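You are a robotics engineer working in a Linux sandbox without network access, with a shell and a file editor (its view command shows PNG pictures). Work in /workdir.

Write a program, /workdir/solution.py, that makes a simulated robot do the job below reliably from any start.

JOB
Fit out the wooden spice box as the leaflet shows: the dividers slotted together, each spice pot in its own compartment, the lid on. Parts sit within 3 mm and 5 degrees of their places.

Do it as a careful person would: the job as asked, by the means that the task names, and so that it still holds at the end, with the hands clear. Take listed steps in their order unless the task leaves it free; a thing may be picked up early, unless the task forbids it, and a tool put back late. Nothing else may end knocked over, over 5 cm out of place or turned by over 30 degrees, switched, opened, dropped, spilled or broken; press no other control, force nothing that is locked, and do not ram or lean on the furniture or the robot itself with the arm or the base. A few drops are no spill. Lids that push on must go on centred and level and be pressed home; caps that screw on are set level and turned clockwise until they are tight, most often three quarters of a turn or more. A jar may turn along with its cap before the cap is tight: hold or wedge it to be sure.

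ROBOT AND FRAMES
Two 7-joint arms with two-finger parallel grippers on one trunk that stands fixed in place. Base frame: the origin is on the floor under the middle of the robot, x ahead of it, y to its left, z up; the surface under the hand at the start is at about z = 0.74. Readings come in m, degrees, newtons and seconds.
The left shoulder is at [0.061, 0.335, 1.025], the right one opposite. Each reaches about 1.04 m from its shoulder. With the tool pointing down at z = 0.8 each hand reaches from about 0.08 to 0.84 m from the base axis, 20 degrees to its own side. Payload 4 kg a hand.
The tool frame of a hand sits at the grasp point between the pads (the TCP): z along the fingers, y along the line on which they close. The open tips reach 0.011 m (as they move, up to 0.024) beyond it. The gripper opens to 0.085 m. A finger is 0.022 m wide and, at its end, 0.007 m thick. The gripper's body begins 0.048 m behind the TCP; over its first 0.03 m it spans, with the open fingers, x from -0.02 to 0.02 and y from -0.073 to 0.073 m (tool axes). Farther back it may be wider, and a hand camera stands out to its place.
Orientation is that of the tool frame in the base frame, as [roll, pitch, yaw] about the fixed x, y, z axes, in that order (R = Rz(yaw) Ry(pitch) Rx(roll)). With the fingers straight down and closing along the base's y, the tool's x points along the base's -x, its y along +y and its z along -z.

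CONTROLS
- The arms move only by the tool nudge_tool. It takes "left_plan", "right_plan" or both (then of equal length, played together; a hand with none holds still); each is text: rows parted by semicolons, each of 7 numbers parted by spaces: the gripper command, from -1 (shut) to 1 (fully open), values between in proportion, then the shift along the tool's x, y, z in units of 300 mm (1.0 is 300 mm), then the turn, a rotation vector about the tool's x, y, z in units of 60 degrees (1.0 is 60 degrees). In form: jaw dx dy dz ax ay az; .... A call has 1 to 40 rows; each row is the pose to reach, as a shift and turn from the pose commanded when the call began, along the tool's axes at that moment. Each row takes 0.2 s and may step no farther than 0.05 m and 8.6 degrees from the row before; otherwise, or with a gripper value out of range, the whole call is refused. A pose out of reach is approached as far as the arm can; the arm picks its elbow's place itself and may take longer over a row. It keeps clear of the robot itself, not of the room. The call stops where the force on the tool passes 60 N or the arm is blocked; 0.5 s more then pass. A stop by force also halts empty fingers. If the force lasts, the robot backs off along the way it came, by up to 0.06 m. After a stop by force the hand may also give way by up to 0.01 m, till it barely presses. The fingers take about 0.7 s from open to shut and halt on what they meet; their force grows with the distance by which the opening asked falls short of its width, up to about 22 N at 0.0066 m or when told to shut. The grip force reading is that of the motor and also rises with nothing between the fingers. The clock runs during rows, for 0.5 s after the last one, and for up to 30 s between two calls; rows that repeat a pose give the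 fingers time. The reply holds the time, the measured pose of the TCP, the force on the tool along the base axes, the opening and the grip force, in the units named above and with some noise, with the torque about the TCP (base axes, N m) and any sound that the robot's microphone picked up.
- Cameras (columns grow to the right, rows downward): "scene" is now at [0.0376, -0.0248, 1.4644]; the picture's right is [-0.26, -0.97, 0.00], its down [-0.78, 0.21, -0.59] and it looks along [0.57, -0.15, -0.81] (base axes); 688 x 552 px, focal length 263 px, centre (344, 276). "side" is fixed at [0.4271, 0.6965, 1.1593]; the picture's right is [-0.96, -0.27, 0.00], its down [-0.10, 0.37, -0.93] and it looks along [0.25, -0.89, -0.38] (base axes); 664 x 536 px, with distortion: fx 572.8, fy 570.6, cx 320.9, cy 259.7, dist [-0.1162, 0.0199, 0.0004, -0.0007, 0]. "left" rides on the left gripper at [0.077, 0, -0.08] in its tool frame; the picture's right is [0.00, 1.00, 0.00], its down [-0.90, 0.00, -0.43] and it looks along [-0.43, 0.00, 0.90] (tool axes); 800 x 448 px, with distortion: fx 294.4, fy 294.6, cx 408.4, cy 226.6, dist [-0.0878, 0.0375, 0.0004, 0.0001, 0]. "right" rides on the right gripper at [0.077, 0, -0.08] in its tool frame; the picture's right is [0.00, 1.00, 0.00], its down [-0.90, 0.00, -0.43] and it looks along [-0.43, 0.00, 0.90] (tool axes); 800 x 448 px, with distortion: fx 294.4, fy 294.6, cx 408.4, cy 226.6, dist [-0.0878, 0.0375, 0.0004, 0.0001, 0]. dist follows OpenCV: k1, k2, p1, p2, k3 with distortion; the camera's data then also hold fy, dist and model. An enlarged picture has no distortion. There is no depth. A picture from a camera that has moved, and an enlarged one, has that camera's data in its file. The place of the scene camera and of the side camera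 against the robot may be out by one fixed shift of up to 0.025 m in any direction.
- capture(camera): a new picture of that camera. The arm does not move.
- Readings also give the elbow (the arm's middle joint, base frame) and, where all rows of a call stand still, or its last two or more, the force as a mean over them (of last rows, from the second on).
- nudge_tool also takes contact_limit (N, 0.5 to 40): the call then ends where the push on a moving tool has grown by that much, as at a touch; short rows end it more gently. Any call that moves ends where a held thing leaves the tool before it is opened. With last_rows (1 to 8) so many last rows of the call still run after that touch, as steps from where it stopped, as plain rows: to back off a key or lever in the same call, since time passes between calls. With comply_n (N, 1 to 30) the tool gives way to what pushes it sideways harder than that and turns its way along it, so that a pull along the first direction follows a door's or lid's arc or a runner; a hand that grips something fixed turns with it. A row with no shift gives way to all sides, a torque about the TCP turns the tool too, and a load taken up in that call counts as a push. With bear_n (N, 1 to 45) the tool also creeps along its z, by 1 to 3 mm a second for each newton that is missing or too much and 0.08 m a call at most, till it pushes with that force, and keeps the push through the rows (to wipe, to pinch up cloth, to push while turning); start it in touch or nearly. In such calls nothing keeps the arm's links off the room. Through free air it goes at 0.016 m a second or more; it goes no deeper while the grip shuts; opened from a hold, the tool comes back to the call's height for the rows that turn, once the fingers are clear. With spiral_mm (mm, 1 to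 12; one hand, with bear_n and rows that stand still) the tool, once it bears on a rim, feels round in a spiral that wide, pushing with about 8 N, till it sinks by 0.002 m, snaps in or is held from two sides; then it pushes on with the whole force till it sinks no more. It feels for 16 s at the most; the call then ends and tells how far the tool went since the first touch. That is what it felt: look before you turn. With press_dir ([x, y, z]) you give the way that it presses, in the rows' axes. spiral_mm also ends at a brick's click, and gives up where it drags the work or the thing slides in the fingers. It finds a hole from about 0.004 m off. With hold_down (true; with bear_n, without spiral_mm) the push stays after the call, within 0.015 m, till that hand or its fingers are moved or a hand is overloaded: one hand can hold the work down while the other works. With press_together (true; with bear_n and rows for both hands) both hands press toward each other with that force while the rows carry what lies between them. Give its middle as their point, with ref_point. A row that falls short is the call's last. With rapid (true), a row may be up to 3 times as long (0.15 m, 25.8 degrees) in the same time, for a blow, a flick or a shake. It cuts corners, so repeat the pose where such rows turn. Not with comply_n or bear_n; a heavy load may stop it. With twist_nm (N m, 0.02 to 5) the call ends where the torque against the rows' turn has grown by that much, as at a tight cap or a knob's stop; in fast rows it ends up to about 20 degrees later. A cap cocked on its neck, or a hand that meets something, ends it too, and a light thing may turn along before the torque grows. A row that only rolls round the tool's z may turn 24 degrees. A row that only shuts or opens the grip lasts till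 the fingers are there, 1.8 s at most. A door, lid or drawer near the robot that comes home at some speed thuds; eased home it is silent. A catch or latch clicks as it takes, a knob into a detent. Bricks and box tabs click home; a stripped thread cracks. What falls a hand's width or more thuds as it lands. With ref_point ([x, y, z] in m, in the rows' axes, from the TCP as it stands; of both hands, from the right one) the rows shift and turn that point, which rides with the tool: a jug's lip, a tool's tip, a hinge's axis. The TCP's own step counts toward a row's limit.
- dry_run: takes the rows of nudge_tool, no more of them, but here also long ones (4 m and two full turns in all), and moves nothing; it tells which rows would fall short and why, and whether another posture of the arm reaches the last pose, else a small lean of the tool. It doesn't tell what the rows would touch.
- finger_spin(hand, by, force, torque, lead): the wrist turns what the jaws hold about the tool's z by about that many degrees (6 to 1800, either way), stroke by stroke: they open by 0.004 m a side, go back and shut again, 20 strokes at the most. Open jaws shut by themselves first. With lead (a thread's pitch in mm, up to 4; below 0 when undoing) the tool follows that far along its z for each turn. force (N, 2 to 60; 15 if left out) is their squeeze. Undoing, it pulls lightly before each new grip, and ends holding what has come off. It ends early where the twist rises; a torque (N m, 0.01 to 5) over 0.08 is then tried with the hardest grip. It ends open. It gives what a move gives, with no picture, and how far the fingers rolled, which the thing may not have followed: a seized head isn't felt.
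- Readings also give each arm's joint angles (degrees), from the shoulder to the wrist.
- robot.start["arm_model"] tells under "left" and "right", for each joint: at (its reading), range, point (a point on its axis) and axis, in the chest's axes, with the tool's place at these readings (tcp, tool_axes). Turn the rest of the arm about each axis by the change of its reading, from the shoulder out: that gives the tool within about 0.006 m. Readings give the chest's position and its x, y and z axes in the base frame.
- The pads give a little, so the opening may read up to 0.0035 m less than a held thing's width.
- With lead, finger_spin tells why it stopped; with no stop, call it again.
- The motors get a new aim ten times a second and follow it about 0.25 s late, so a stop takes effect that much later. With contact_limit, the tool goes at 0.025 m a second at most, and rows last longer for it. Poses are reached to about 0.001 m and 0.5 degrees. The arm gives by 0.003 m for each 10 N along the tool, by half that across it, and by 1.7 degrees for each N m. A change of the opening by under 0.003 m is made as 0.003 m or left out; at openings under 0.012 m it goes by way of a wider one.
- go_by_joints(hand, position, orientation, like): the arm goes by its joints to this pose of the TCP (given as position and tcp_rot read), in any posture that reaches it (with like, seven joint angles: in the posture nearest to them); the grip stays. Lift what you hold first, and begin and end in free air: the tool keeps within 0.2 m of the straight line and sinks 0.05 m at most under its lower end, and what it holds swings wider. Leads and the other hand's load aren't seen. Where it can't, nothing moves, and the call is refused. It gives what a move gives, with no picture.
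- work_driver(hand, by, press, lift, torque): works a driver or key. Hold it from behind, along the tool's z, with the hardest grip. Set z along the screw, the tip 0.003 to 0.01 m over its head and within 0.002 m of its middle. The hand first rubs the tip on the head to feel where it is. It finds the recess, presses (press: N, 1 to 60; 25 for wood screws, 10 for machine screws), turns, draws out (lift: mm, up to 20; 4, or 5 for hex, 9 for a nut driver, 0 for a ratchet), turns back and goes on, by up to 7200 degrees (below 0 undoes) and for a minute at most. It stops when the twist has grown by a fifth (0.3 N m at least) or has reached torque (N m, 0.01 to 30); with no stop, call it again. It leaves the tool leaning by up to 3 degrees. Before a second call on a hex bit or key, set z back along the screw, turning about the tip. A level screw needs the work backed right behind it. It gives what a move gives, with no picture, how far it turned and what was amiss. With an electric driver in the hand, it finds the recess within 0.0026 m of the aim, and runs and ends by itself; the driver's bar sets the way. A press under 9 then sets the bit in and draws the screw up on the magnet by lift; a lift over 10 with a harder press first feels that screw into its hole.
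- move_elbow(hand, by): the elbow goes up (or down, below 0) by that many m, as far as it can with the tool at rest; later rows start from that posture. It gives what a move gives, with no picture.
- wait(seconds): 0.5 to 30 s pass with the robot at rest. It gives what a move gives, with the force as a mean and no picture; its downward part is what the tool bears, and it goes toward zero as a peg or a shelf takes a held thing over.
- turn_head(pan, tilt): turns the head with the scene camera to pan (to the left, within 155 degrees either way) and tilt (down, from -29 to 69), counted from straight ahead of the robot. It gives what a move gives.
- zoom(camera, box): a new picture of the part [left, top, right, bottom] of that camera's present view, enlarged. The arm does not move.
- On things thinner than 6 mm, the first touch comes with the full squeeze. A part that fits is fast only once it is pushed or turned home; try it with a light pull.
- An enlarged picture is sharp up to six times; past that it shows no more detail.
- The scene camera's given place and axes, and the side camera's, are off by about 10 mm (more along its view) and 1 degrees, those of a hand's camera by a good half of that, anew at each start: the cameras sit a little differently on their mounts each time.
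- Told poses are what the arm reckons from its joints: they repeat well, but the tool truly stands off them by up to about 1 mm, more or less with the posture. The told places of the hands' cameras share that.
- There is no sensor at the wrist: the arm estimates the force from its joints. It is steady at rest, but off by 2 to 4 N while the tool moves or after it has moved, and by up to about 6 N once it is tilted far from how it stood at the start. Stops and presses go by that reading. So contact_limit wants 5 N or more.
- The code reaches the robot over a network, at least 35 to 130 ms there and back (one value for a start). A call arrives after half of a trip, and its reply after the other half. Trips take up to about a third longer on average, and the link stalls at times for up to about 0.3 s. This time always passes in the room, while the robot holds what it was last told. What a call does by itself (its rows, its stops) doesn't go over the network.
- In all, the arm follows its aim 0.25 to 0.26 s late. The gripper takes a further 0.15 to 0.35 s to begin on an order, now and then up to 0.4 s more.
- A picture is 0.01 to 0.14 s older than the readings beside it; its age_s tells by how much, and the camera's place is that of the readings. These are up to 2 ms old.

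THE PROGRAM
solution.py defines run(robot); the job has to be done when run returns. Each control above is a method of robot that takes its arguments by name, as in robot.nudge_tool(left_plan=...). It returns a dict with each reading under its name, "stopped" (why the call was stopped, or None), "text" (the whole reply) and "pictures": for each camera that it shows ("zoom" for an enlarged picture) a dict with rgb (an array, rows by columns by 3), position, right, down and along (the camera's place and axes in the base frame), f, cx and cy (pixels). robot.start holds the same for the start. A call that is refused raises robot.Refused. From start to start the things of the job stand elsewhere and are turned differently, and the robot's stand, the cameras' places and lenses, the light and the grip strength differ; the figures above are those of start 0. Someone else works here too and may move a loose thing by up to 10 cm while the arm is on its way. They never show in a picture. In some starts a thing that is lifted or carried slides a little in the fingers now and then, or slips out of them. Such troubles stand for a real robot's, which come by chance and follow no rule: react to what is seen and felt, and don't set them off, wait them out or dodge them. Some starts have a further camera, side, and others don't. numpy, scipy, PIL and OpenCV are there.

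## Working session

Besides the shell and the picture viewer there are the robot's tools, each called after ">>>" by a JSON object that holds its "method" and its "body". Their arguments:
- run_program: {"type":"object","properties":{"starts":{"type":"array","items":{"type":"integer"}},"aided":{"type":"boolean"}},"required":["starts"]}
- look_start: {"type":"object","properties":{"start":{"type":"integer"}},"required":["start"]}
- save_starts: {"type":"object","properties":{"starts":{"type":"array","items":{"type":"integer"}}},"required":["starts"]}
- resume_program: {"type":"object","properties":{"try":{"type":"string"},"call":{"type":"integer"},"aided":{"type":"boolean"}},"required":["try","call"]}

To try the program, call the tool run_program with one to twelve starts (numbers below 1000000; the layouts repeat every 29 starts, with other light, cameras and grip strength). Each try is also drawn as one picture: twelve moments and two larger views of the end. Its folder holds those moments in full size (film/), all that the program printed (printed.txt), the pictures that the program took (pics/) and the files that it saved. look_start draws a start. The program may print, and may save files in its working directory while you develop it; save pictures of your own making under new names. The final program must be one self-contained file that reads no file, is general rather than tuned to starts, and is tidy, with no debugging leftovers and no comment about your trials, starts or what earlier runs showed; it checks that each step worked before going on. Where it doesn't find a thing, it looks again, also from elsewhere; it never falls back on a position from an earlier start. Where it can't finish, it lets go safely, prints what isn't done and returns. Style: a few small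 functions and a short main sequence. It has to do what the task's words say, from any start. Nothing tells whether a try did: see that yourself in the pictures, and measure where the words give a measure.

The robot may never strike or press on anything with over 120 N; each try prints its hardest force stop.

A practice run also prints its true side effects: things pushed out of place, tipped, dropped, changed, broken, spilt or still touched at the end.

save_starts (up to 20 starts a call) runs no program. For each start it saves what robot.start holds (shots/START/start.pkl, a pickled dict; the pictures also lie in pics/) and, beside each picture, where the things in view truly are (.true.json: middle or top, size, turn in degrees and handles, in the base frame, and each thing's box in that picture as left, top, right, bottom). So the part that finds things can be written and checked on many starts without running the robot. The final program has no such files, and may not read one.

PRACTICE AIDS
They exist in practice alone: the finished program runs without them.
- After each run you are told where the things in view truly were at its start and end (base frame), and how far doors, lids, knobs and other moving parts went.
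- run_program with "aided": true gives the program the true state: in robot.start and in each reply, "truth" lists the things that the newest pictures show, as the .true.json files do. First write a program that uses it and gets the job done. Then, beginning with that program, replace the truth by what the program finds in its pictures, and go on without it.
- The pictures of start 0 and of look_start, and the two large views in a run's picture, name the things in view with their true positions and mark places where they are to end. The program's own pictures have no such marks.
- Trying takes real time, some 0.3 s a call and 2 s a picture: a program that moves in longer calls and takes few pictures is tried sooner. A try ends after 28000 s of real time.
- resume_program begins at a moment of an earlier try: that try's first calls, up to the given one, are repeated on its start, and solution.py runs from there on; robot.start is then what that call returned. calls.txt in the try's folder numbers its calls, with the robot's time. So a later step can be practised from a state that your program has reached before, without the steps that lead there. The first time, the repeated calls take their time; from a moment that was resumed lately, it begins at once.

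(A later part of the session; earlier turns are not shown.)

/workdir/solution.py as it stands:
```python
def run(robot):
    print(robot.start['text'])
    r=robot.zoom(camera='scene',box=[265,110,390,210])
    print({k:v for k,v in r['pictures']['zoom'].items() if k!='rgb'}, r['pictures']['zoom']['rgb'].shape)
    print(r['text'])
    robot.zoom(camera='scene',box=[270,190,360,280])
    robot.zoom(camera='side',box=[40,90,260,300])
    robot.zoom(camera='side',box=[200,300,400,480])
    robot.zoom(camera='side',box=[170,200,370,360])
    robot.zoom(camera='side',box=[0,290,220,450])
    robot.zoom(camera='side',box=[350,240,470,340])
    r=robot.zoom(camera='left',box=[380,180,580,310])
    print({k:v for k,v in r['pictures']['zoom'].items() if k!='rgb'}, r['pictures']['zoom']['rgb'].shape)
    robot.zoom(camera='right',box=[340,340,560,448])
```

View /workdir/runs/004_start0/film.png

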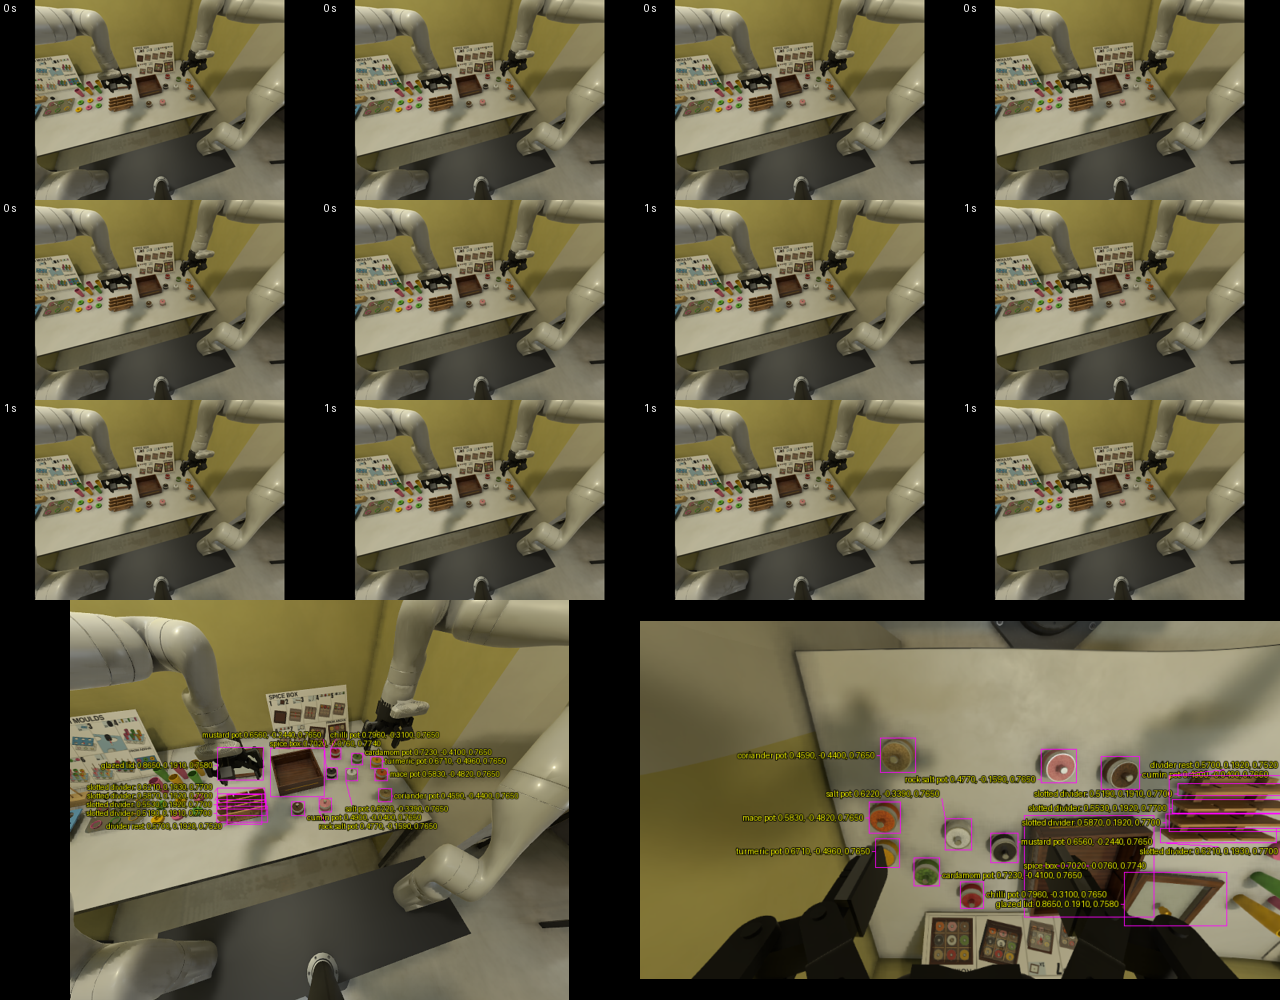

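View /workdir/runs/004_start0/pics/001_zoom.png

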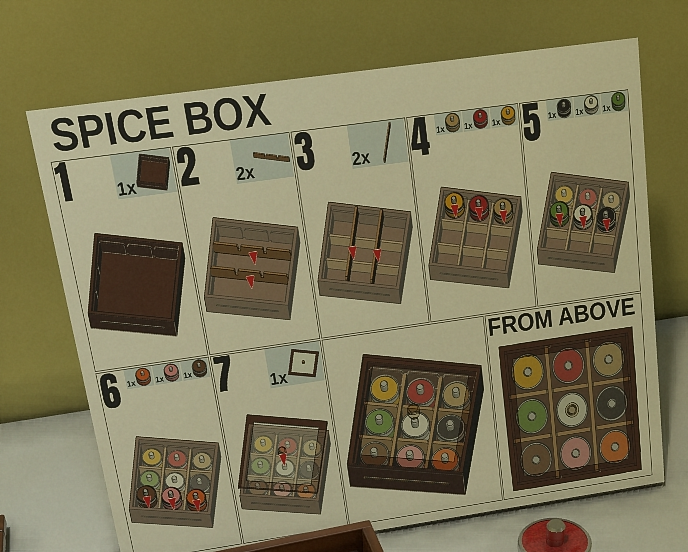

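View /workdir/runs/004_start0/pics/002_zoom.png

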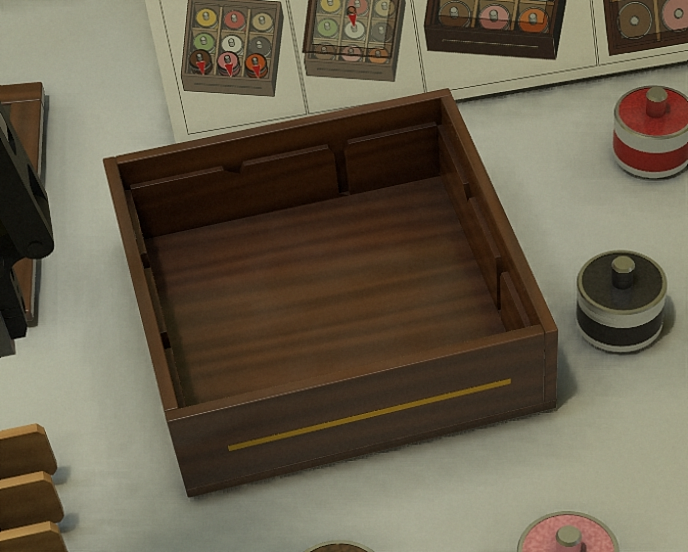

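View /workdir/runs/004_start0/pics/004_zoom.png

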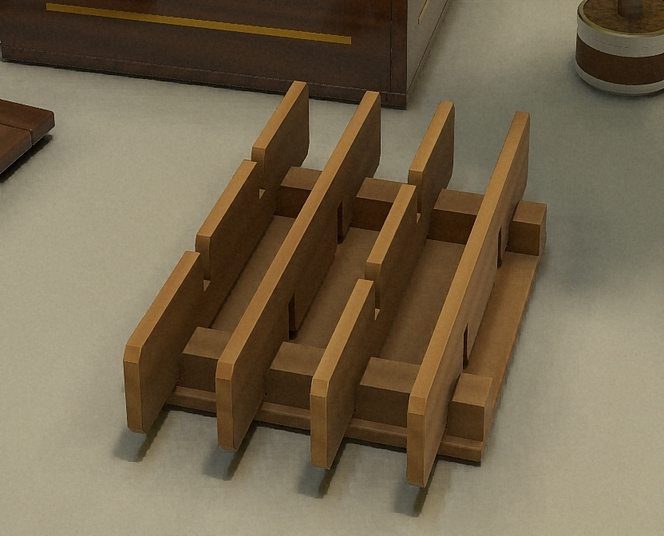

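View /workdir/runs/004_start0/pics/005_zoom.png

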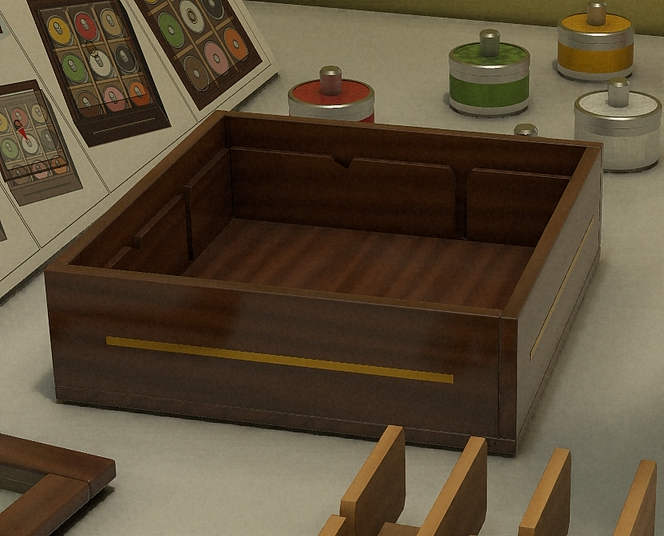

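View /workdir/runs/004_start0/pics/006_zoom.png

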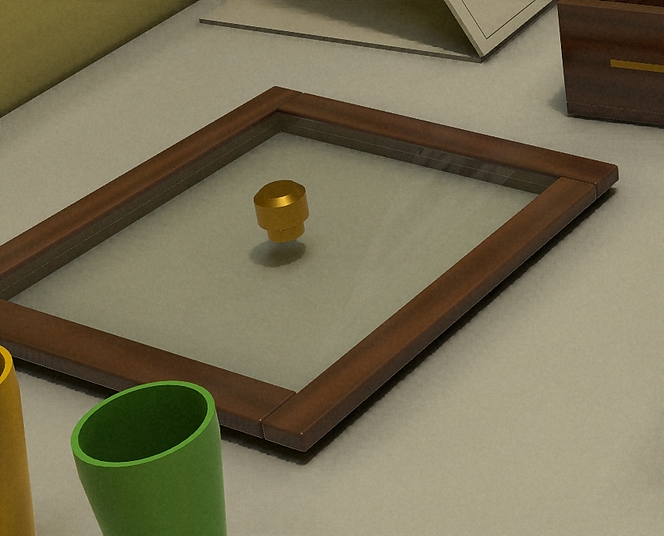

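View /workdir/runs/004_start0/pics/007_zoom.png

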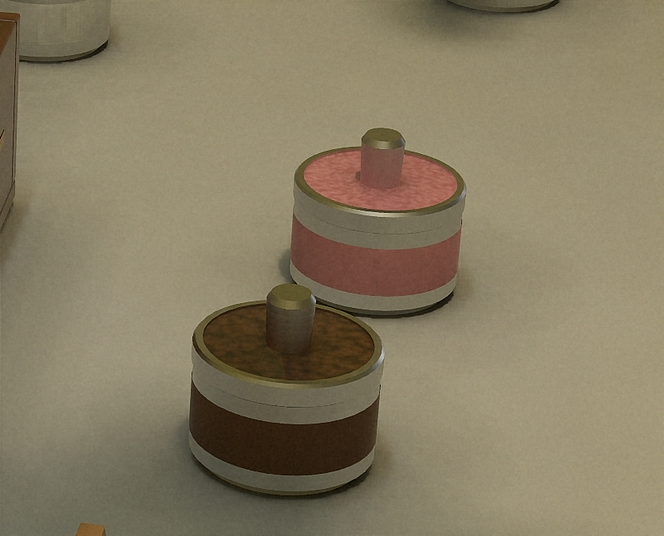

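View /workdir/runs/004_start0/pics/008_zoom.png

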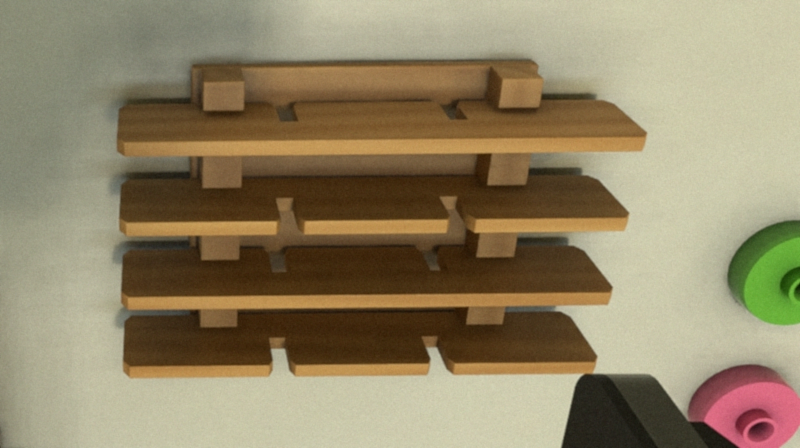

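```bash
cd /workdir; cat > mont.py <<'E'
import cv2,numpy as np,sys
def mont(files,out,cols=3,scale=1.0,crop=None,labels=None):
    ims=[]
    for i,f in enumerate(files):
        im=cv2.imread(f) if isinstance(f,str) else f.copy()
        if crop: im=im[crop[1]:crop[3],crop[0]:crop[2]]
        if scale!=1: im=cv2.resize(im,None,fx=scale,fy=scale,interpolation=cv2.INTER_AREA if scale<1 else cv2.INTER_CUBIC)
        im=im.copy()
        cv2.putText(im,str(labels[i]) if labels else str(i),(3,16),0,0.55,(0,255,255),2)
        ims.append(im)
    h=max(i.shape[0] for i in ims);w=max(i.shape[1] for i in ims)
    rows=(len(ims)+cols-1)//cols
    M=np.zeros((h*rows,w*cols,3),np.uint8)
    for i,im in enumerate(ims):
        M[i//cols*h:i//cols*h+im.shape[0],i%cols*w:i%cols*w+im.shape[1]]=im
    cv2.imwrite(out,M)
if __name__=='__main__':
    mont(sys.argv[4:],sys.argv[1],int(sys.argv[2]),float(sys.argv[3]),labels=[f.split('/')[-1][:-4] for f in sys.argv[4:]])
E
mkdir -p v; python3 -c "
from mont import *
mont([f'shots/{s}/pics/000_scene.png' for s in range(15)],'v/m1.png',4,1.0,(140,90,540,370))
mont([f'shots/{s}/pics/000_scene.png' for s in range(15,29)],'v/m2.png',4,1.0,(140,90,540,370),labels=list(range(15,29)))
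import pickle
for s in range(29):
    st=pickle.load(open(f'shots/{s}/start.pkl','rb'))
    print(s,[(c,p['rgb'].shape[:2],p['f'],p['cx'],p['cy'],list(map(float,p.get('dist',[])))[:2]) for c,p in st['pictures'].items() if c!='side'], st['pictures']['scene']['position'])
"
```

```text
0 [('scene', (552, 688), 262.9, 344.0, 276.0, []), ('right', (448, 800), 294.4, 408.4, 226.6, [-0.0878, 0.0375]), ('left', (448, 800), 294.4, 408.4, 226.6, [-0.0878, 0.0375])] [ 0.0376 -0.0248  1.4644]
1 [('scene', (552, 688), 265.1, 344.0, 276.0, []), ('right', (448, 800), 294.4, 408.4, 226.6, [-0.0878, 0.0375]), ('left', (448, 800), 294.4, 408.4, 226.6, [-0.0878, 0.0375])] [ 0.0402 -0.0046  1.4638]
2 [('scene', (552, 688), 314.5, 344.0, 276.0, []), ('right', (448, 800), 294.4, 408.4, 226.6, [-0.0878, 0.0375]), ('left', (448, 800), 294.4, 408.4, 226.6, [-0.0878, 0.0375])] [ 0.043  -0.012   1.4676]
3 [('scene', (552, 688), 292.6, 344.0, 276.0, []), ('right', (448, 800), 294.4, 408.4, 226.6, [-0.0878, 0.0375]), ('left', (448, 800), 294.4, 408.4, 226.6, [-0.0878, 0.0375])] [ 0.0429 -0.0086  1.4671]
4 [('scene', (552, 688), 295.6, 344.0, 276.0, []), ('right', (448, 800), 294.4, 408.4, 226.6, [-0.0878, 0.0375]), ('left', (448, 800), 294.4, 408.4, 226.6, [-0.0878, 0.0375])] [ 0.042  -0.0071  1.4659]
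5 [('scene', (552, 688), 273.9, 344.0, 276.0, []), ('right', (448, 800), 294.4, 408.4, 226.6, [-0.0878, 0.0375]), ('left', (448, 800), 294.4, 408.4, 226.6, [-0.0878, 0.0375])] [ 0.0433 -0.0066  1.4673]
6 [('scene', (552, 688), 297.5, 344.0, 276.0, []), ('right', (448, 800), 294.4, 408.4, 226.6, [-0.0878, 0.0375]), ('left', (448, 800), 294.4, 408.4, 226.6, [-0.0878, 0.0375])] [ 0.0398 -0.0109  1.4639]
7 [('scene', (552, 688), 295.1, 344.0, 276.0, []), ('right', (448, 800), 294.4, 408.4, 226.6, [-0.0878, 0.0375]), ('left', (448, 800), 294.4, 408.4, 226.6, [-0.0878, 0.0375])] [ 0.0453 -0.0075  1.4698]
8 [('scene', (552, 688), 274.0, 344.0, 276.0, []), ('right', (448, 800), 294.4, 408.4, 226.6, [-0.0878, 0.0375]), ('left', (448, 800), 294.4, 408.4, 226.6, [-0.0878, 0.0375])] [3.8700e-02 1.0000e-03 1.4622e+00]
9 [('scene', (552, 688), 304.2, 344.0, 276.0, []), ('right', (448, 800), 294.4, 408.4, 226.6, [-0.0878, 0.0375]), ('left', (448, 800), 294.4, 408.4, 226.6, [-0.0878, 0.0375])] [ 0.0364 -0.0016  1.4599]
10 [('scene', (552, 688), 294.4, 344.0, 276.0, []), ('right', (448, 800), 294.4, 408.4, 226.6, [-0.0878, 0.0375]), ('left', (448, 800), 294.4, 408.4, 226.6, [-0.0878, 0.0375])] [ 0.0451 -0.0233  1.4725]
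11 [('scene', (552, 688), 280.6, 344.0, 276.0, []), ('right', (448, 800), 294.4, 408.4, 226.6, [-0.0878, 0.0375]), ('left', (448, 800), 294.4, 408.4, 226.6, [-0.0878, 0.0375])] [ 0.0398 -0.0034  1.4634]
12 [('scene', (552, 688), 258.6, 344.0, 276.0, []), ('right', (448, 800), 294.4, 408.4, 226.6, [-0.0878, 0.0375]), ('left', (448, 800), 294.4, 408.4, 226.6, [-0.0878, 0.0375])] [ 0.0427 -0.0022  1.4664]
13 [('scene', (552, 688), 345.2, 344.0, 276.0, []), ('right', (448, 800), 294.4, 408.4, 226.6, [-0.0878, 0.0375]), ('left', (448, 800), 294.4, 408.4, 226.6, [-0.0878, 0.0375])] [ 0.0407 -0.0094  1.4648]
14 [('scene', (552, 688), 317.9, 344.0, 276.0, []), ('right', (448, 800), 294.4, 408.4, 226.6, [-0.0878, 0.0375]), ('left', (448, 800), 294.4, 408.4, 226.6, [-0.0878, 0.0375])] [0.0416 0.0023 1.4652]
15 [('scene', (552, 688), 261.5, 344.0, 276.0, []), ('right', (448, 800), 294.4, 408.4, 226.6, [-0.0878, 0.0375]), ('left', (448, 800), 294.4, 408.4, 226.6, [-0.0878, 0.0375])] [ 0.0415 -0.0078  1.4654]
16 [('scene', (552, 688), 260.3, 344.0, 276.0, []), ('right', (448, 800), 294.4, 408.4, 226.6, [-0.0878, 0.0375]), ('left', (448, 800), 294.4, 408.4, 226.6, [-0.0878, 0.0375])] [ 0.045  -0.0031  1.4691]
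17 [('scene', (552, 688), 288.8, 344.0, 276.0, []), ('right', (448, 800), 294.4, 408.4, 226.6, [-0.0878, 0.0375]), ('left', (448, 800), 294.4, 408.4, 226.6, [-0.0878, 0.0375])] [0.0403 0.0042 1.4639]
18 [('scene', (552, 688), 262.5, 344.0, 276.0, []), ('right', (448, 800), 294.4, 408.4, 226.6, [-0.0878, 0.0375]), ('left', (448, 800), 294.4, 408.4, 226.6, [-0.0878, 0.0375])] [ 0.0449 -0.0069  1.4692]
19 [('scene', (552, 688), 317.2, 344.0, 276.0, []), ('right', (448, 800), 294.4, 408.4, 226.6, [-0.0878, 0.0375]), ('left', (448, 800), 294.4, 408.4, 226.6, [-0.0878, 0.0375])] [ 0.0506 -0.0116  1.477 ]
20 [('scene', (552, 688), 340.7, 344.0, 276.0, []), ('right', (448, 800), 294.4, 408.4, 226.6, [-0.0878, 0.0375]), ('left', (448, 800), 294.4, 408.4, 226.6, [-0.0878, 0.0375])] [ 3.6700e-02 -1.1000e-03  1.4601e+00]
21 [('scene', (552, 688), 294.0, 344.0, 276.0, []), ('right', (448, 800), 294.4, 408.4, 226.6, [-0.0878, 0.0375]), ('left', (448, 800), 294.4, 408.4, 226.6, [-0.0878, 0.0375])] [ 0.0454 -0.0033  1.4696]
22 [('scene', (552, 688), 277.0, 344.0, 276.0, []), ('right', (448, 800), 294.4, 408.4, 226.6, [-0.0878, 0.0375]), ('left', (448, 800), 294.4, 408.4, 226.6, [-0.0878, 0.0375])] [ 4.4200e-02 -1.4000e-03  1.4681e+00]
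23 [('scene', (552, 688), 329.5, 344.0, 276.0, []), ('right', (448, 800), 294.4, 408.4, 226.6, [-0.0878, 0.0375]), ('left', (448, 800), 294.4, 408.4, 226.6, [-0.0878, 0.0375])] [ 0.0443 -0.0152  1.4696]
24 [('scene', (552, 688), 340.0, 344.0, 276.0, []), ('right', (448, 800), 294.4, 408.4, 226.6, [-0.0878, 0.0375]), ('left', (448, 800), 294.4, 408.4, 226.6, [-0.0878, 0.0375])] [ 0.0407 -0.0063  1.4645]
25 [('scene', (552, 688), 325.8, 344.0, 276.0, []), ('right', (448, 800), 294.4, 408.4, 226.6, [-0.0878, 0.0375]), ('left', (448, 800), 294.4, 408.4, 226.6, [-0.0878, 0.0375])] [3.1700e-02 2.0000e-04 1.4555e+00]
26 [('scene', (552, 688), 259.6, 344.0, 276.0, []), ('right', (448, 800), 294.4, 408.4, 226.6, [-0.0878, 0.0375]), ('left', (448, 800), 294.4, 408.4, 226.6, [-0.0878, 0.0375])] [ 0.0452 -0.0104  1.4699]
27 [('scene', (552, 688), 276.0, 344.0, 276.0, []), ('right', (448, 800), 294.4, 408.4, 226.6, [-0.0878, 0.0375]), ('left', (448, 800), 294.4, 408.4, 226.6, [-0.0878, 0.0375])] [ 4.6500e-02 -6.0000e-04  1.4709e+00]
28 [('scene', (552, 688), 300.8, 344.0, 276.0, []), ('right', (448, 800), 294.4, 408.4, 226.6, [-0.0878, 0.0375]), ('left', (448, 800), 294.4, 408.4, 226.6, [-0.0878, 0.0375])] [ 0.046  -0.0082  1.4707]
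```

View /workdir/v/m1.png

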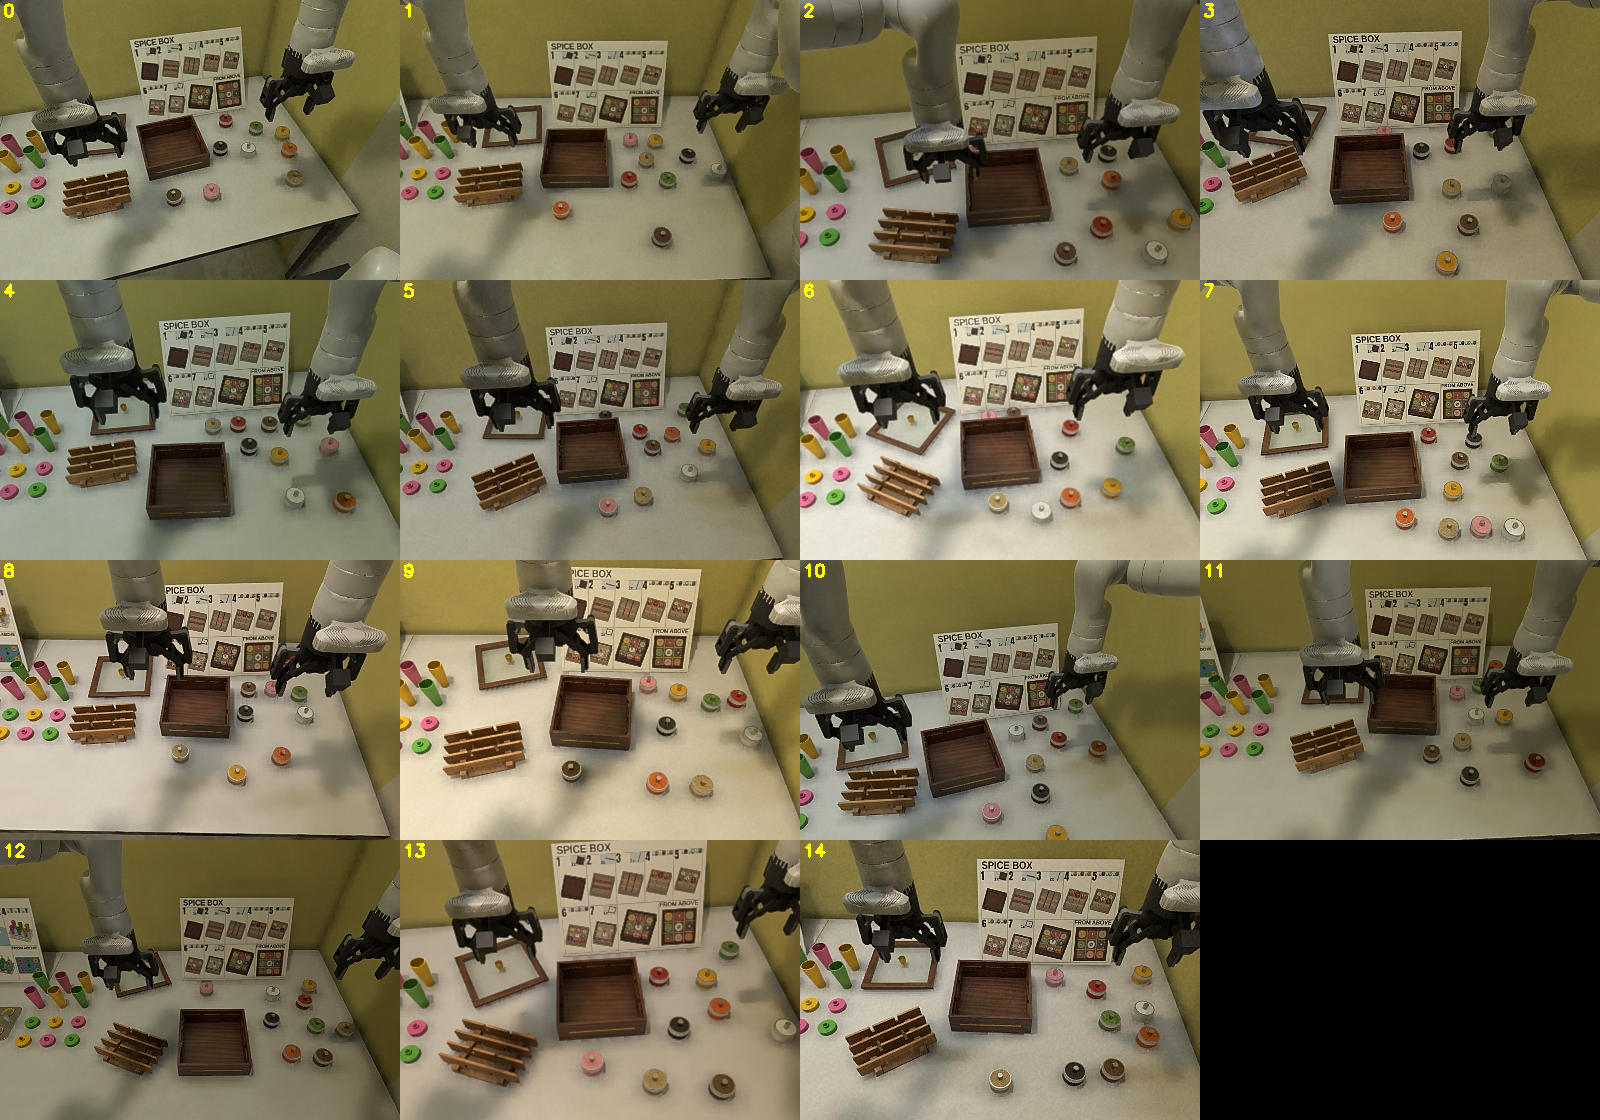

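View /workdir/v/m2.png

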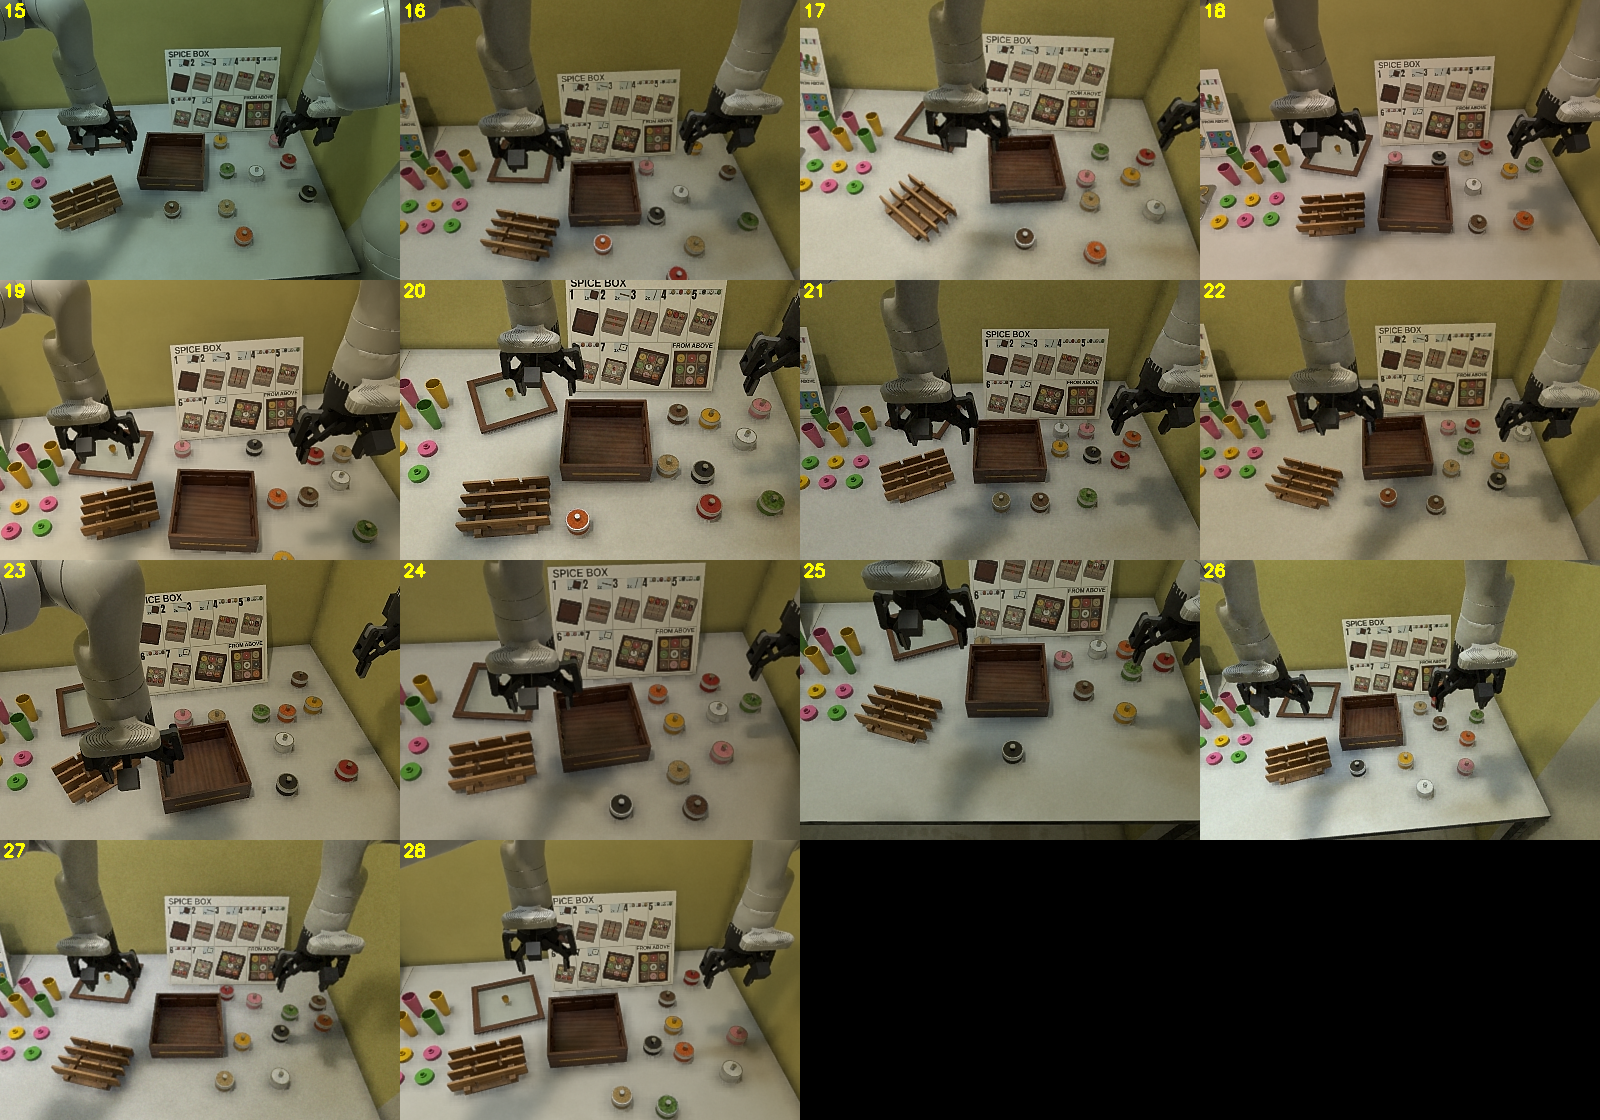

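```bash
cd /workdir; cat > base.py <<'E'
import time, pickle
import numpy as np, cv2
from scipy.spatial.transform import Rotation as Rot

def frame(heading, lean):
    h, t = np.radians(heading), np.radians(lean)
    x = np.array([np.cos(t)*np.cos(h), np.cos(t)*np.sin(h), np.sin(t)])
    z = np.array([np.sin(t)*np.cos(h), np.sin(t)*np.sin(h), -np.cos(t)])
    return np.column_stack([x, np.cross(z, x), z])

class Arm:
    def __init__(s, robot, side):
        s.r, s.side = robot, side
        s.jaw = 1.0
        s.take(robot.start)
    def take(s, rep):
        s.rep = rep
        s.p = np.array(rep[s.side+'_position'])
        s.R = Rot.from_euler('xyz', rep[s.side+'_tcp_rot'], degrees=True).as_matrix()
        s.q = np.array(rep[s.side+'_joint angles'])
        s.w = rep[s.side+'_width']
        return rep
    def heading(s):
        y = s.R[:,1]
        return np.degrees(np.arctan2(y[0], -y[1]))
    def lean(s):
        return np.degrees(np.arcsin(s.R[2,0]))
    def rows(s, poses, **kw):
        out=[]
        for p,R,j in poses:
            d = s.R.T@(p-s.p)/0.3
            a = Rot.from_matrix(s.R.T@R).as_rotvec(degrees=True)/60
            out.append(' '.join(f'{v:.5f}' for v in [j,*d,*a]))
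        t=time.time()
        rep = s.take(s.r.nudge_tool(**{s.side+'_plan':'; '.join(out)}, **kw))
        print(s.side, 'rows',len(out),'real %.1f'%(time.time()-t), 't',rep['time'], s.p, 'h %.1f l %.1f'%(s.heading(), s.lean()), s.q, 'w',s.w, 'F',rep[s.side+'_wrist_force'], rep['stopped'], list(rep.get('pictures',{})))
        return rep
    def go(s, p, h=None, l=None, jaw=None, turn=None, step=0.04, **kw):
        p=np.array(p,float)
        if jaw is not None: s.jaw=jaw
        h0,l0,p0=s.heading(),s.lean(),s.p.copy()
        if h is None: h=h0
        if l is None: l=l0
        dh=(h-h0+180)%360-180
        sign = -1 if s.side=='left' else 1
        dh=min([dh,dh+360,dh-360],key=lambda d: max(abs(s.q[6]+sign*d),150)*10+abs(d)*0.1)
        n=int(max(np.linalg.norm(p-p0)/step, np.hypot(dh,l-l0)/7.5,0))+1
        P=[(p0+(p-p0)*k/n, frame(h0+dh*k/n,l0+(l-l0)*k/n), s.jaw) for k in range(1,n+1)]
        m=40 if abs(dh)<150 else min(40,n//2+1)
        for i in range(0,n,m):
            rep=s.rows(P[i:i+m],**kw)
            if rep['stopped']: break
        return rep
E
cat base.py > solution.py; cat >> solution.py <<'E'

def run(robot):
    print(robot.start.get('truth'))
    T={t['name']:t for t in robot.start['truth']}
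    L,R=Arm(robot,'left'),Arm(robot,'right')
    b=np.array(T['spice box']['centre'])
    rep=R.go([0.45,-0.45,1.05],0,25)
    print(rep['text'])
    rep=L.go([0.5,0.2,1.05],0,25)
    L.go([b[0]-0.027,b[1],0.92],0,25)
    L.go([b[0]-0.027,b[1],0.92],0,25)
    t=time.time(); r=robot.capture(camera='left'); print('cap',time.time()-t, r.keys())
    for bx in ([200,0,600,224],[200,150,600,374]):
        t=time.time(); robot.zoom(camera='left',box=bx); print('zoom',time.time()-t)
    L.go([b[0]-0.027,b[1],0.86],0,25)
    for bx in ([200,0,600,224],[420,100,720,268],[100,100,400,268]):
        robot.zoom(camera='left',box=bx)
    L.go([b[0],b[1]+0.027,0.90],-90,30)
    L.go([b[0],b[1]+0.027,0.86],-90,30)
    for bx in ([200,0,600,224],[420,100,720,268],[100,100,400,268]):
        robot.zoom(camera='left',box=bx)
    L.go([b[0],b[1]+0.027,0.95],-90,30)
    L.go([0.57,0.22,0.95],-90,30)
    L.go([0.57,0.22,0.86],-90,30)
    robot.zoom(camera='left',box=[200,50,600,274])
    L.go([0.57,0.22,0.95],-90,30)
    L.go([0.82,0.19,0.92],0,30)
    L.go([0.5,0.4,1.0],0,30)
    for bx in ([265,130,325,170],[320,125,380,165],[280,160,340,200],[330,155,385,200]):
        robot.zoom(camera='scene',box=bx)
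E
```

```text
(no output)
```

>>> {"method": "run_program", "body": {"starts": [0], "aided": true}}

```text
start 0: the program ran to its end; ended at 37 s after 29 calls; force stops 0; side effects: none; picture: runs/005_start0/film.png
truly, at the start (base frame, m): spice box middle [0.702, -0.076, 0.774], turned -87.0 degrees; slotted divider middle [0.519, 0.191, 0.77], turned -89.0 degrees; slotted divider middle [0.553, 0.192, 0.77], turned -89.0 degrees; slotted divider middle [0.587, 0.192, 0.77], turned -89.0 degrees; slotted divider middle [0.621, 0.193, 0.77], turned -89.0 degrees; turmeric pot middle [0.671, -0.496, 0.765], turned -29.0 degrees; chilli pot middle [0.796, -0.31, 0.765], turned 17.0 degrees; coriander pot middle [0.459, -0.44, 0.765], turned -89.0 degrees; cardamom pot middle [0.723, -0.41, 0.765], turned 80.0 degrees; salt pot middle [0.622, -0.339, 0.765], turned -52.0 degrees; mustard pot middle [0.656, -0.244, 0.765], turned 29.0 degrees; cumin pot middle [0.49, -0.04, 0.765], turned -83.0 degrees; rock salt pot middle [0.477, -0.159, 0.765], turned 159.0 degrees; mace pot middle [0.583, -0.482, 0.765], turned 131.0 degrees; glazed lid middle [0.865, 0.191, 0.758], turned -97.0 degrees; divider rest middle [0.57, 0.192, 0.752], turned -89.0 degrees
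truly, at the end (base frame, m): spice box middle [0.702, -0.076, 0.774], turned -87.0 degrees; slotted divider middle [0.519, 0.191, 0.77], turned -89.0 degrees; slotted divider middle [0.553, 0.192, 0.77], turned -89.0 degrees; slotted divider middle [0.587, 0.192, 0.77], turned -89.0 degrees; slotted divider middle [0.621, 0.193, 0.77], turned -89.0 degrees; turmeric pot middle [0.671, -0.496, 0.765], turned -29.0 degrees; chilli pot middle [0.796, -0.31, 0.765], turned 17.0 degrees; coriander pot middle [0.459, -0.44, 0.765], turned -89.0 degrees; cardamom pot middle [0.723, -0.41, 0.765], turned 80.0 degrees; salt pot middle [0.622, -0.339, 0.765], turned -52.0 degrees; mustard pot middle [0.656, -0.244, 0.765], turned 29.0 degrees; cumin pot middle [0.49, -0.04, 0.765], turned -83.0 degrees; rock salt pot middle [0.477, -0.159, 0.765], turned 159.0 degrees; mace pot middle [0.583, -0.482, 0.765], turned 131.0 degrees; glazed lid middle [0.865, 0.191, 0.758], turned -97.0 degrees; green mould lid middle [0.6, 0.39, 0.75], turned -90.0 degrees
rot: [-179.9, -25.3, 0.1]
right_wrist_force: [0.9, -0.1, -0.7]
right_torque: [-0.18, 0.09, -0.19]
right_width: 0.0851
right_grip_force: 0.0
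right_joint angles: [-79.8, 0.7, -54.2, 111.4, -14.2, 46.1, 33.7]
right_elbow: [0.052, -0.3312, 1.4459]
right joints allow a turn about the tool's z of: [210.0, -140.0]
chest position: [-0.0002, 0.0, 1.0247]
chest axes: [[1.0, 0.0, 0.0], [0.0, 1.0, 0.0], [0.0, 0.0, 1.0]]
head pan, tilt: [-14.8, 53.9]
left rows 13 real 1.5 t 9.4 [0.4736 0.1578 1.0454] h -86.3 l 13.1 [  3.4  17.3 -14.1  88.1  -8.7  70.9  72.1] w 0.0851 F [-0.5, -0.4, -1.4] None []
left rows 12 real 1.4 t 12.4 [0.5006 0.199  1.0508] h -0.2 l 25.6 [ 29.9   5.4   7.7 105.9  12.5  45.7 -29.1] w 0.0851 F [-1.6, -0.6, -0.3] None []
left rows 9 real 1.5 t 15.5 [ 0.6744 -0.075   0.9194] h -0.2 l 24.7 [ 42.3  51.5   6.3  54.5  12.7  55.4 -44.5] w 0.0851 F [-1.1, 0.4, 0.4] None []
left rows 1 real 0.7 t 17.0 [ 0.675  -0.0772  0.9202] h 0.3 l 24.8 [ 42.6  51.8   6.5  53.6  12.7  56.  -45.1] w 0.0851 F [-1.5, 0.2, -1.1] None []
cap 0.6745486259460449 dict_keys(['stopped', 'text', 'taken', 'truth', 'pictures'])
zoom 0.4866335391998291
zoom 0.515902042388916
left rows 2 real 0.5 t 18.3 [ 0.6753 -0.0756  0.8606] h -0.1 l 25.0 [ 42.8  54.7   7.2  59.   13.2  47.6 -46.9] w 0.0851 F [-0.8, -0.4, 0.8] None []
left rows 12 real 1.4 t 21.6 [ 0.7015 -0.0498  0.8989] h -90.0 l 30.3 [  7.7  67.2 -45.2  38.3  14.4  68.5  62.6] w 0.0851 F [-1.5, 0.1, -0.8] None []
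left rows 1 real 0.4 t 22.3 [ 0.7037 -0.0483  0.8627] h -89.8 l 30.0 [  7.3  69.4 -44.4  40.2  14.7  65.   63.4] w 0.0851 F [-1.6, -0.1, 0.6] None []
left rows 3 real 0.6 t 23.8 [ 0.7001 -0.0491  0.947 ] h -89.9 l 29.7 [  9.7  65.  -44.3  32.   13.3  75.8  61.5] w 0.0851 F [-0.4, 0.5, -1.2] None []
left rows 8 real 1.4 t 26.7 [0.5718 0.2198 0.9498] h -90.5 l 30.2 [-34.5  47.  -55.6  83.    8.3  61.1  77.9] w 0.0851 F [-1.2, 0.0, -1.4] None []
left rows 3 real 0.9 t 28.7 [0.5705 0.2209 0.8606] h -89.9 l 30.1 [-33.4  53.5 -51.6  89.4  11.8  49.3  79.5] w 0.0851 F [-1.8, -0.1, -0.8] None []
left rows 3 real 0.6 t 30.1 [0.5695 0.2209 0.9499] h -89.8 l 30.0 [-35.   46.6 -56.   83.9   8.5  60.4  77.3] w 0.0851 F [-0.2, -0.3, -1.3] None []
left rows 12 real 1.8 t 33.8 [0.8199 0.1883 0.9197] h 0.2 l 30.0 [ 14.1  50.6   2.   58.7   8.2  41.8 -18. ] w 0.0851 F [-2.1, -0.4, 0.1] None []
left rows 10 real 1.2 t 36.5 [0.5008 0.4006 0.9992] h 0.2 l 29.9 [-25.9   5.3 -12.6 119.1 -12.5  27.2  23.1] w 0.0851 F [-0.8, -0.4, 0.4] None []
```

```bash
cd /workdir; ls runs/005_start0/pics/*.png; head -c 2500 runs/005_start0/printed.txt | tail -c 1200; grep -n "allow" runs/005_start0/printed.txt; sed -n 2,14p runs/005_start0/printed.txt; python3 mont.py v/a.png 2 1 $(ls runs/005_start0/pics/*.png | grep -v 000_ | head -6)
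```

```text
runs/005_start0/pics/000_left.png
runs/005_start0/pics/000_right.png
runs/005_start0/pics/000_scene.png
runs/005_start0/pics/000_side.png
runs/005_start0/pics/009_left.png
runs/005_start0/pics/010_zoom.png
runs/005_start0/pics/011_zoom.png
runs/005_start0/pics/014_zoom.png
runs/005_start0/pics/015_zoom.png
runs/005_start0/pics/016_zoom.png
runs/005_start0/pics/019_zoom.png
runs/005_start0/pics/020_zoom.png
runs/005_start0/pics/021_zoom.png
runs/005_start0/pics/026_zoom.png
runs/005_start0/pics/032_zoom.png
runs/005_start0/pics/033_zoom.png
runs/005_start0/pics/034_zoom.png
runs/005_start0/pics/035_zoom.png
0.791]}, {'name': 'salt pot', 'centre': [0.622, -0.339, 0.765], 'size': [0.053, 0.053, 0.051], 'yaw': -52.0, 'tilt': 0, 'foot_top_z': [0.74, 0.791]}, {'name': 'mustard pot', 'centre': [0.656, -0.244, 0.765], 'size': [0.053, 0.053, 0.051], 'yaw': 29.0, 'tilt': 0, 'foot_top_z': [0.74, 0.791]}, {'name': 'cumin pot', 'centre': [0.49, -0.04, 0.765], 'size': [0.053, 0.053, 0.051], 'yaw': -83.0, 'tilt': 0, 'foot_top_z': [0.74, 0.791]}, {'name': 'rock salt pot', 'centre': [0.477, -0.159, 0.765], 'size': [0.053, 0.053, 0.051], 'yaw': 159.0, 'tilt': 0, 'foot_top_z': [0.74, 0.791]}, {'name': 'mace pot', 'centre': [0.583, -0.482, 0.765], 'size': [0.053, 0.053, 0.051], 'yaw': 131.0, 'tilt': 0, 'foot_top_z': [0.74, 0.791]}, {'name': 'glazed lid', 'centre': [0.865, 0.191, 0.758], 'size': [0.216, 0.216, 0.036], 'yaw': -97.0, 'tilt': 0, 'foot_top_z': [0.74, 0.776]}, {'name': 'divider rest', 'centre': [0.57, 0.192, 0.752], 'size': [0.14, 0.136, 0.024], 'yaw': -89.0, 'tilt': 0, 'foot_top_z': [0.74, 0.764]}]
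right rows 13 real 1.5 t 3.2 [ 0.4432 -0.389   1.0617] h 86.1 l 13.0 [-63.5  25.1 -66.4  88.9  10.1  79.7  83.8] w 0.0851 F [0.2, 0.3, -0.7] None []
right rows 12 real 1.3 t 6.2 [ 0.4507 -0.4502  21:right joints allow a turn about the tool's z of: [210.0, -140.0]
right rows 13 real 1.5 t 3.2 [ 0.4432 -0.389   1.0617] h 86.1 l 13.0 [-63.5  25.1 -66.4  88.9  10.1  79.7  83.8] w 0.0851 F [0.2, 0.3, -0.7] None []
right rows 12 real 1.3 t 6.2 [ 0.4507 -0.4502  1.0492] h 0.1 l 25.3 [-79.8   0.7 -54.2 111.4 -14.2  46.1  33.7] w 0.0851 F [0.9, -0.1, -0.7] None []
time: 6.2
left_position: [0.4458, 0.1106, 1.0416]
left_tcp_rot: [-180.0, 0.0, 179.9]
left_wrist_force: [-0.6, -0.9, 0.1]
left_torque: [0.12, -0.02, -0.02]
left_width: 0.0851
left_grip_force: 0.1
left_joint angles: [8.0, 22.3, -31.8, 83.1, 11.8, 78.0, 139.7]
left_elbow: [0.2159, 0.3151, 1.4149]
right_position: [0.4507, -0.4502, 1.0492]
right_tcp_rot: [-179.9, -25.3, 0.1]
```

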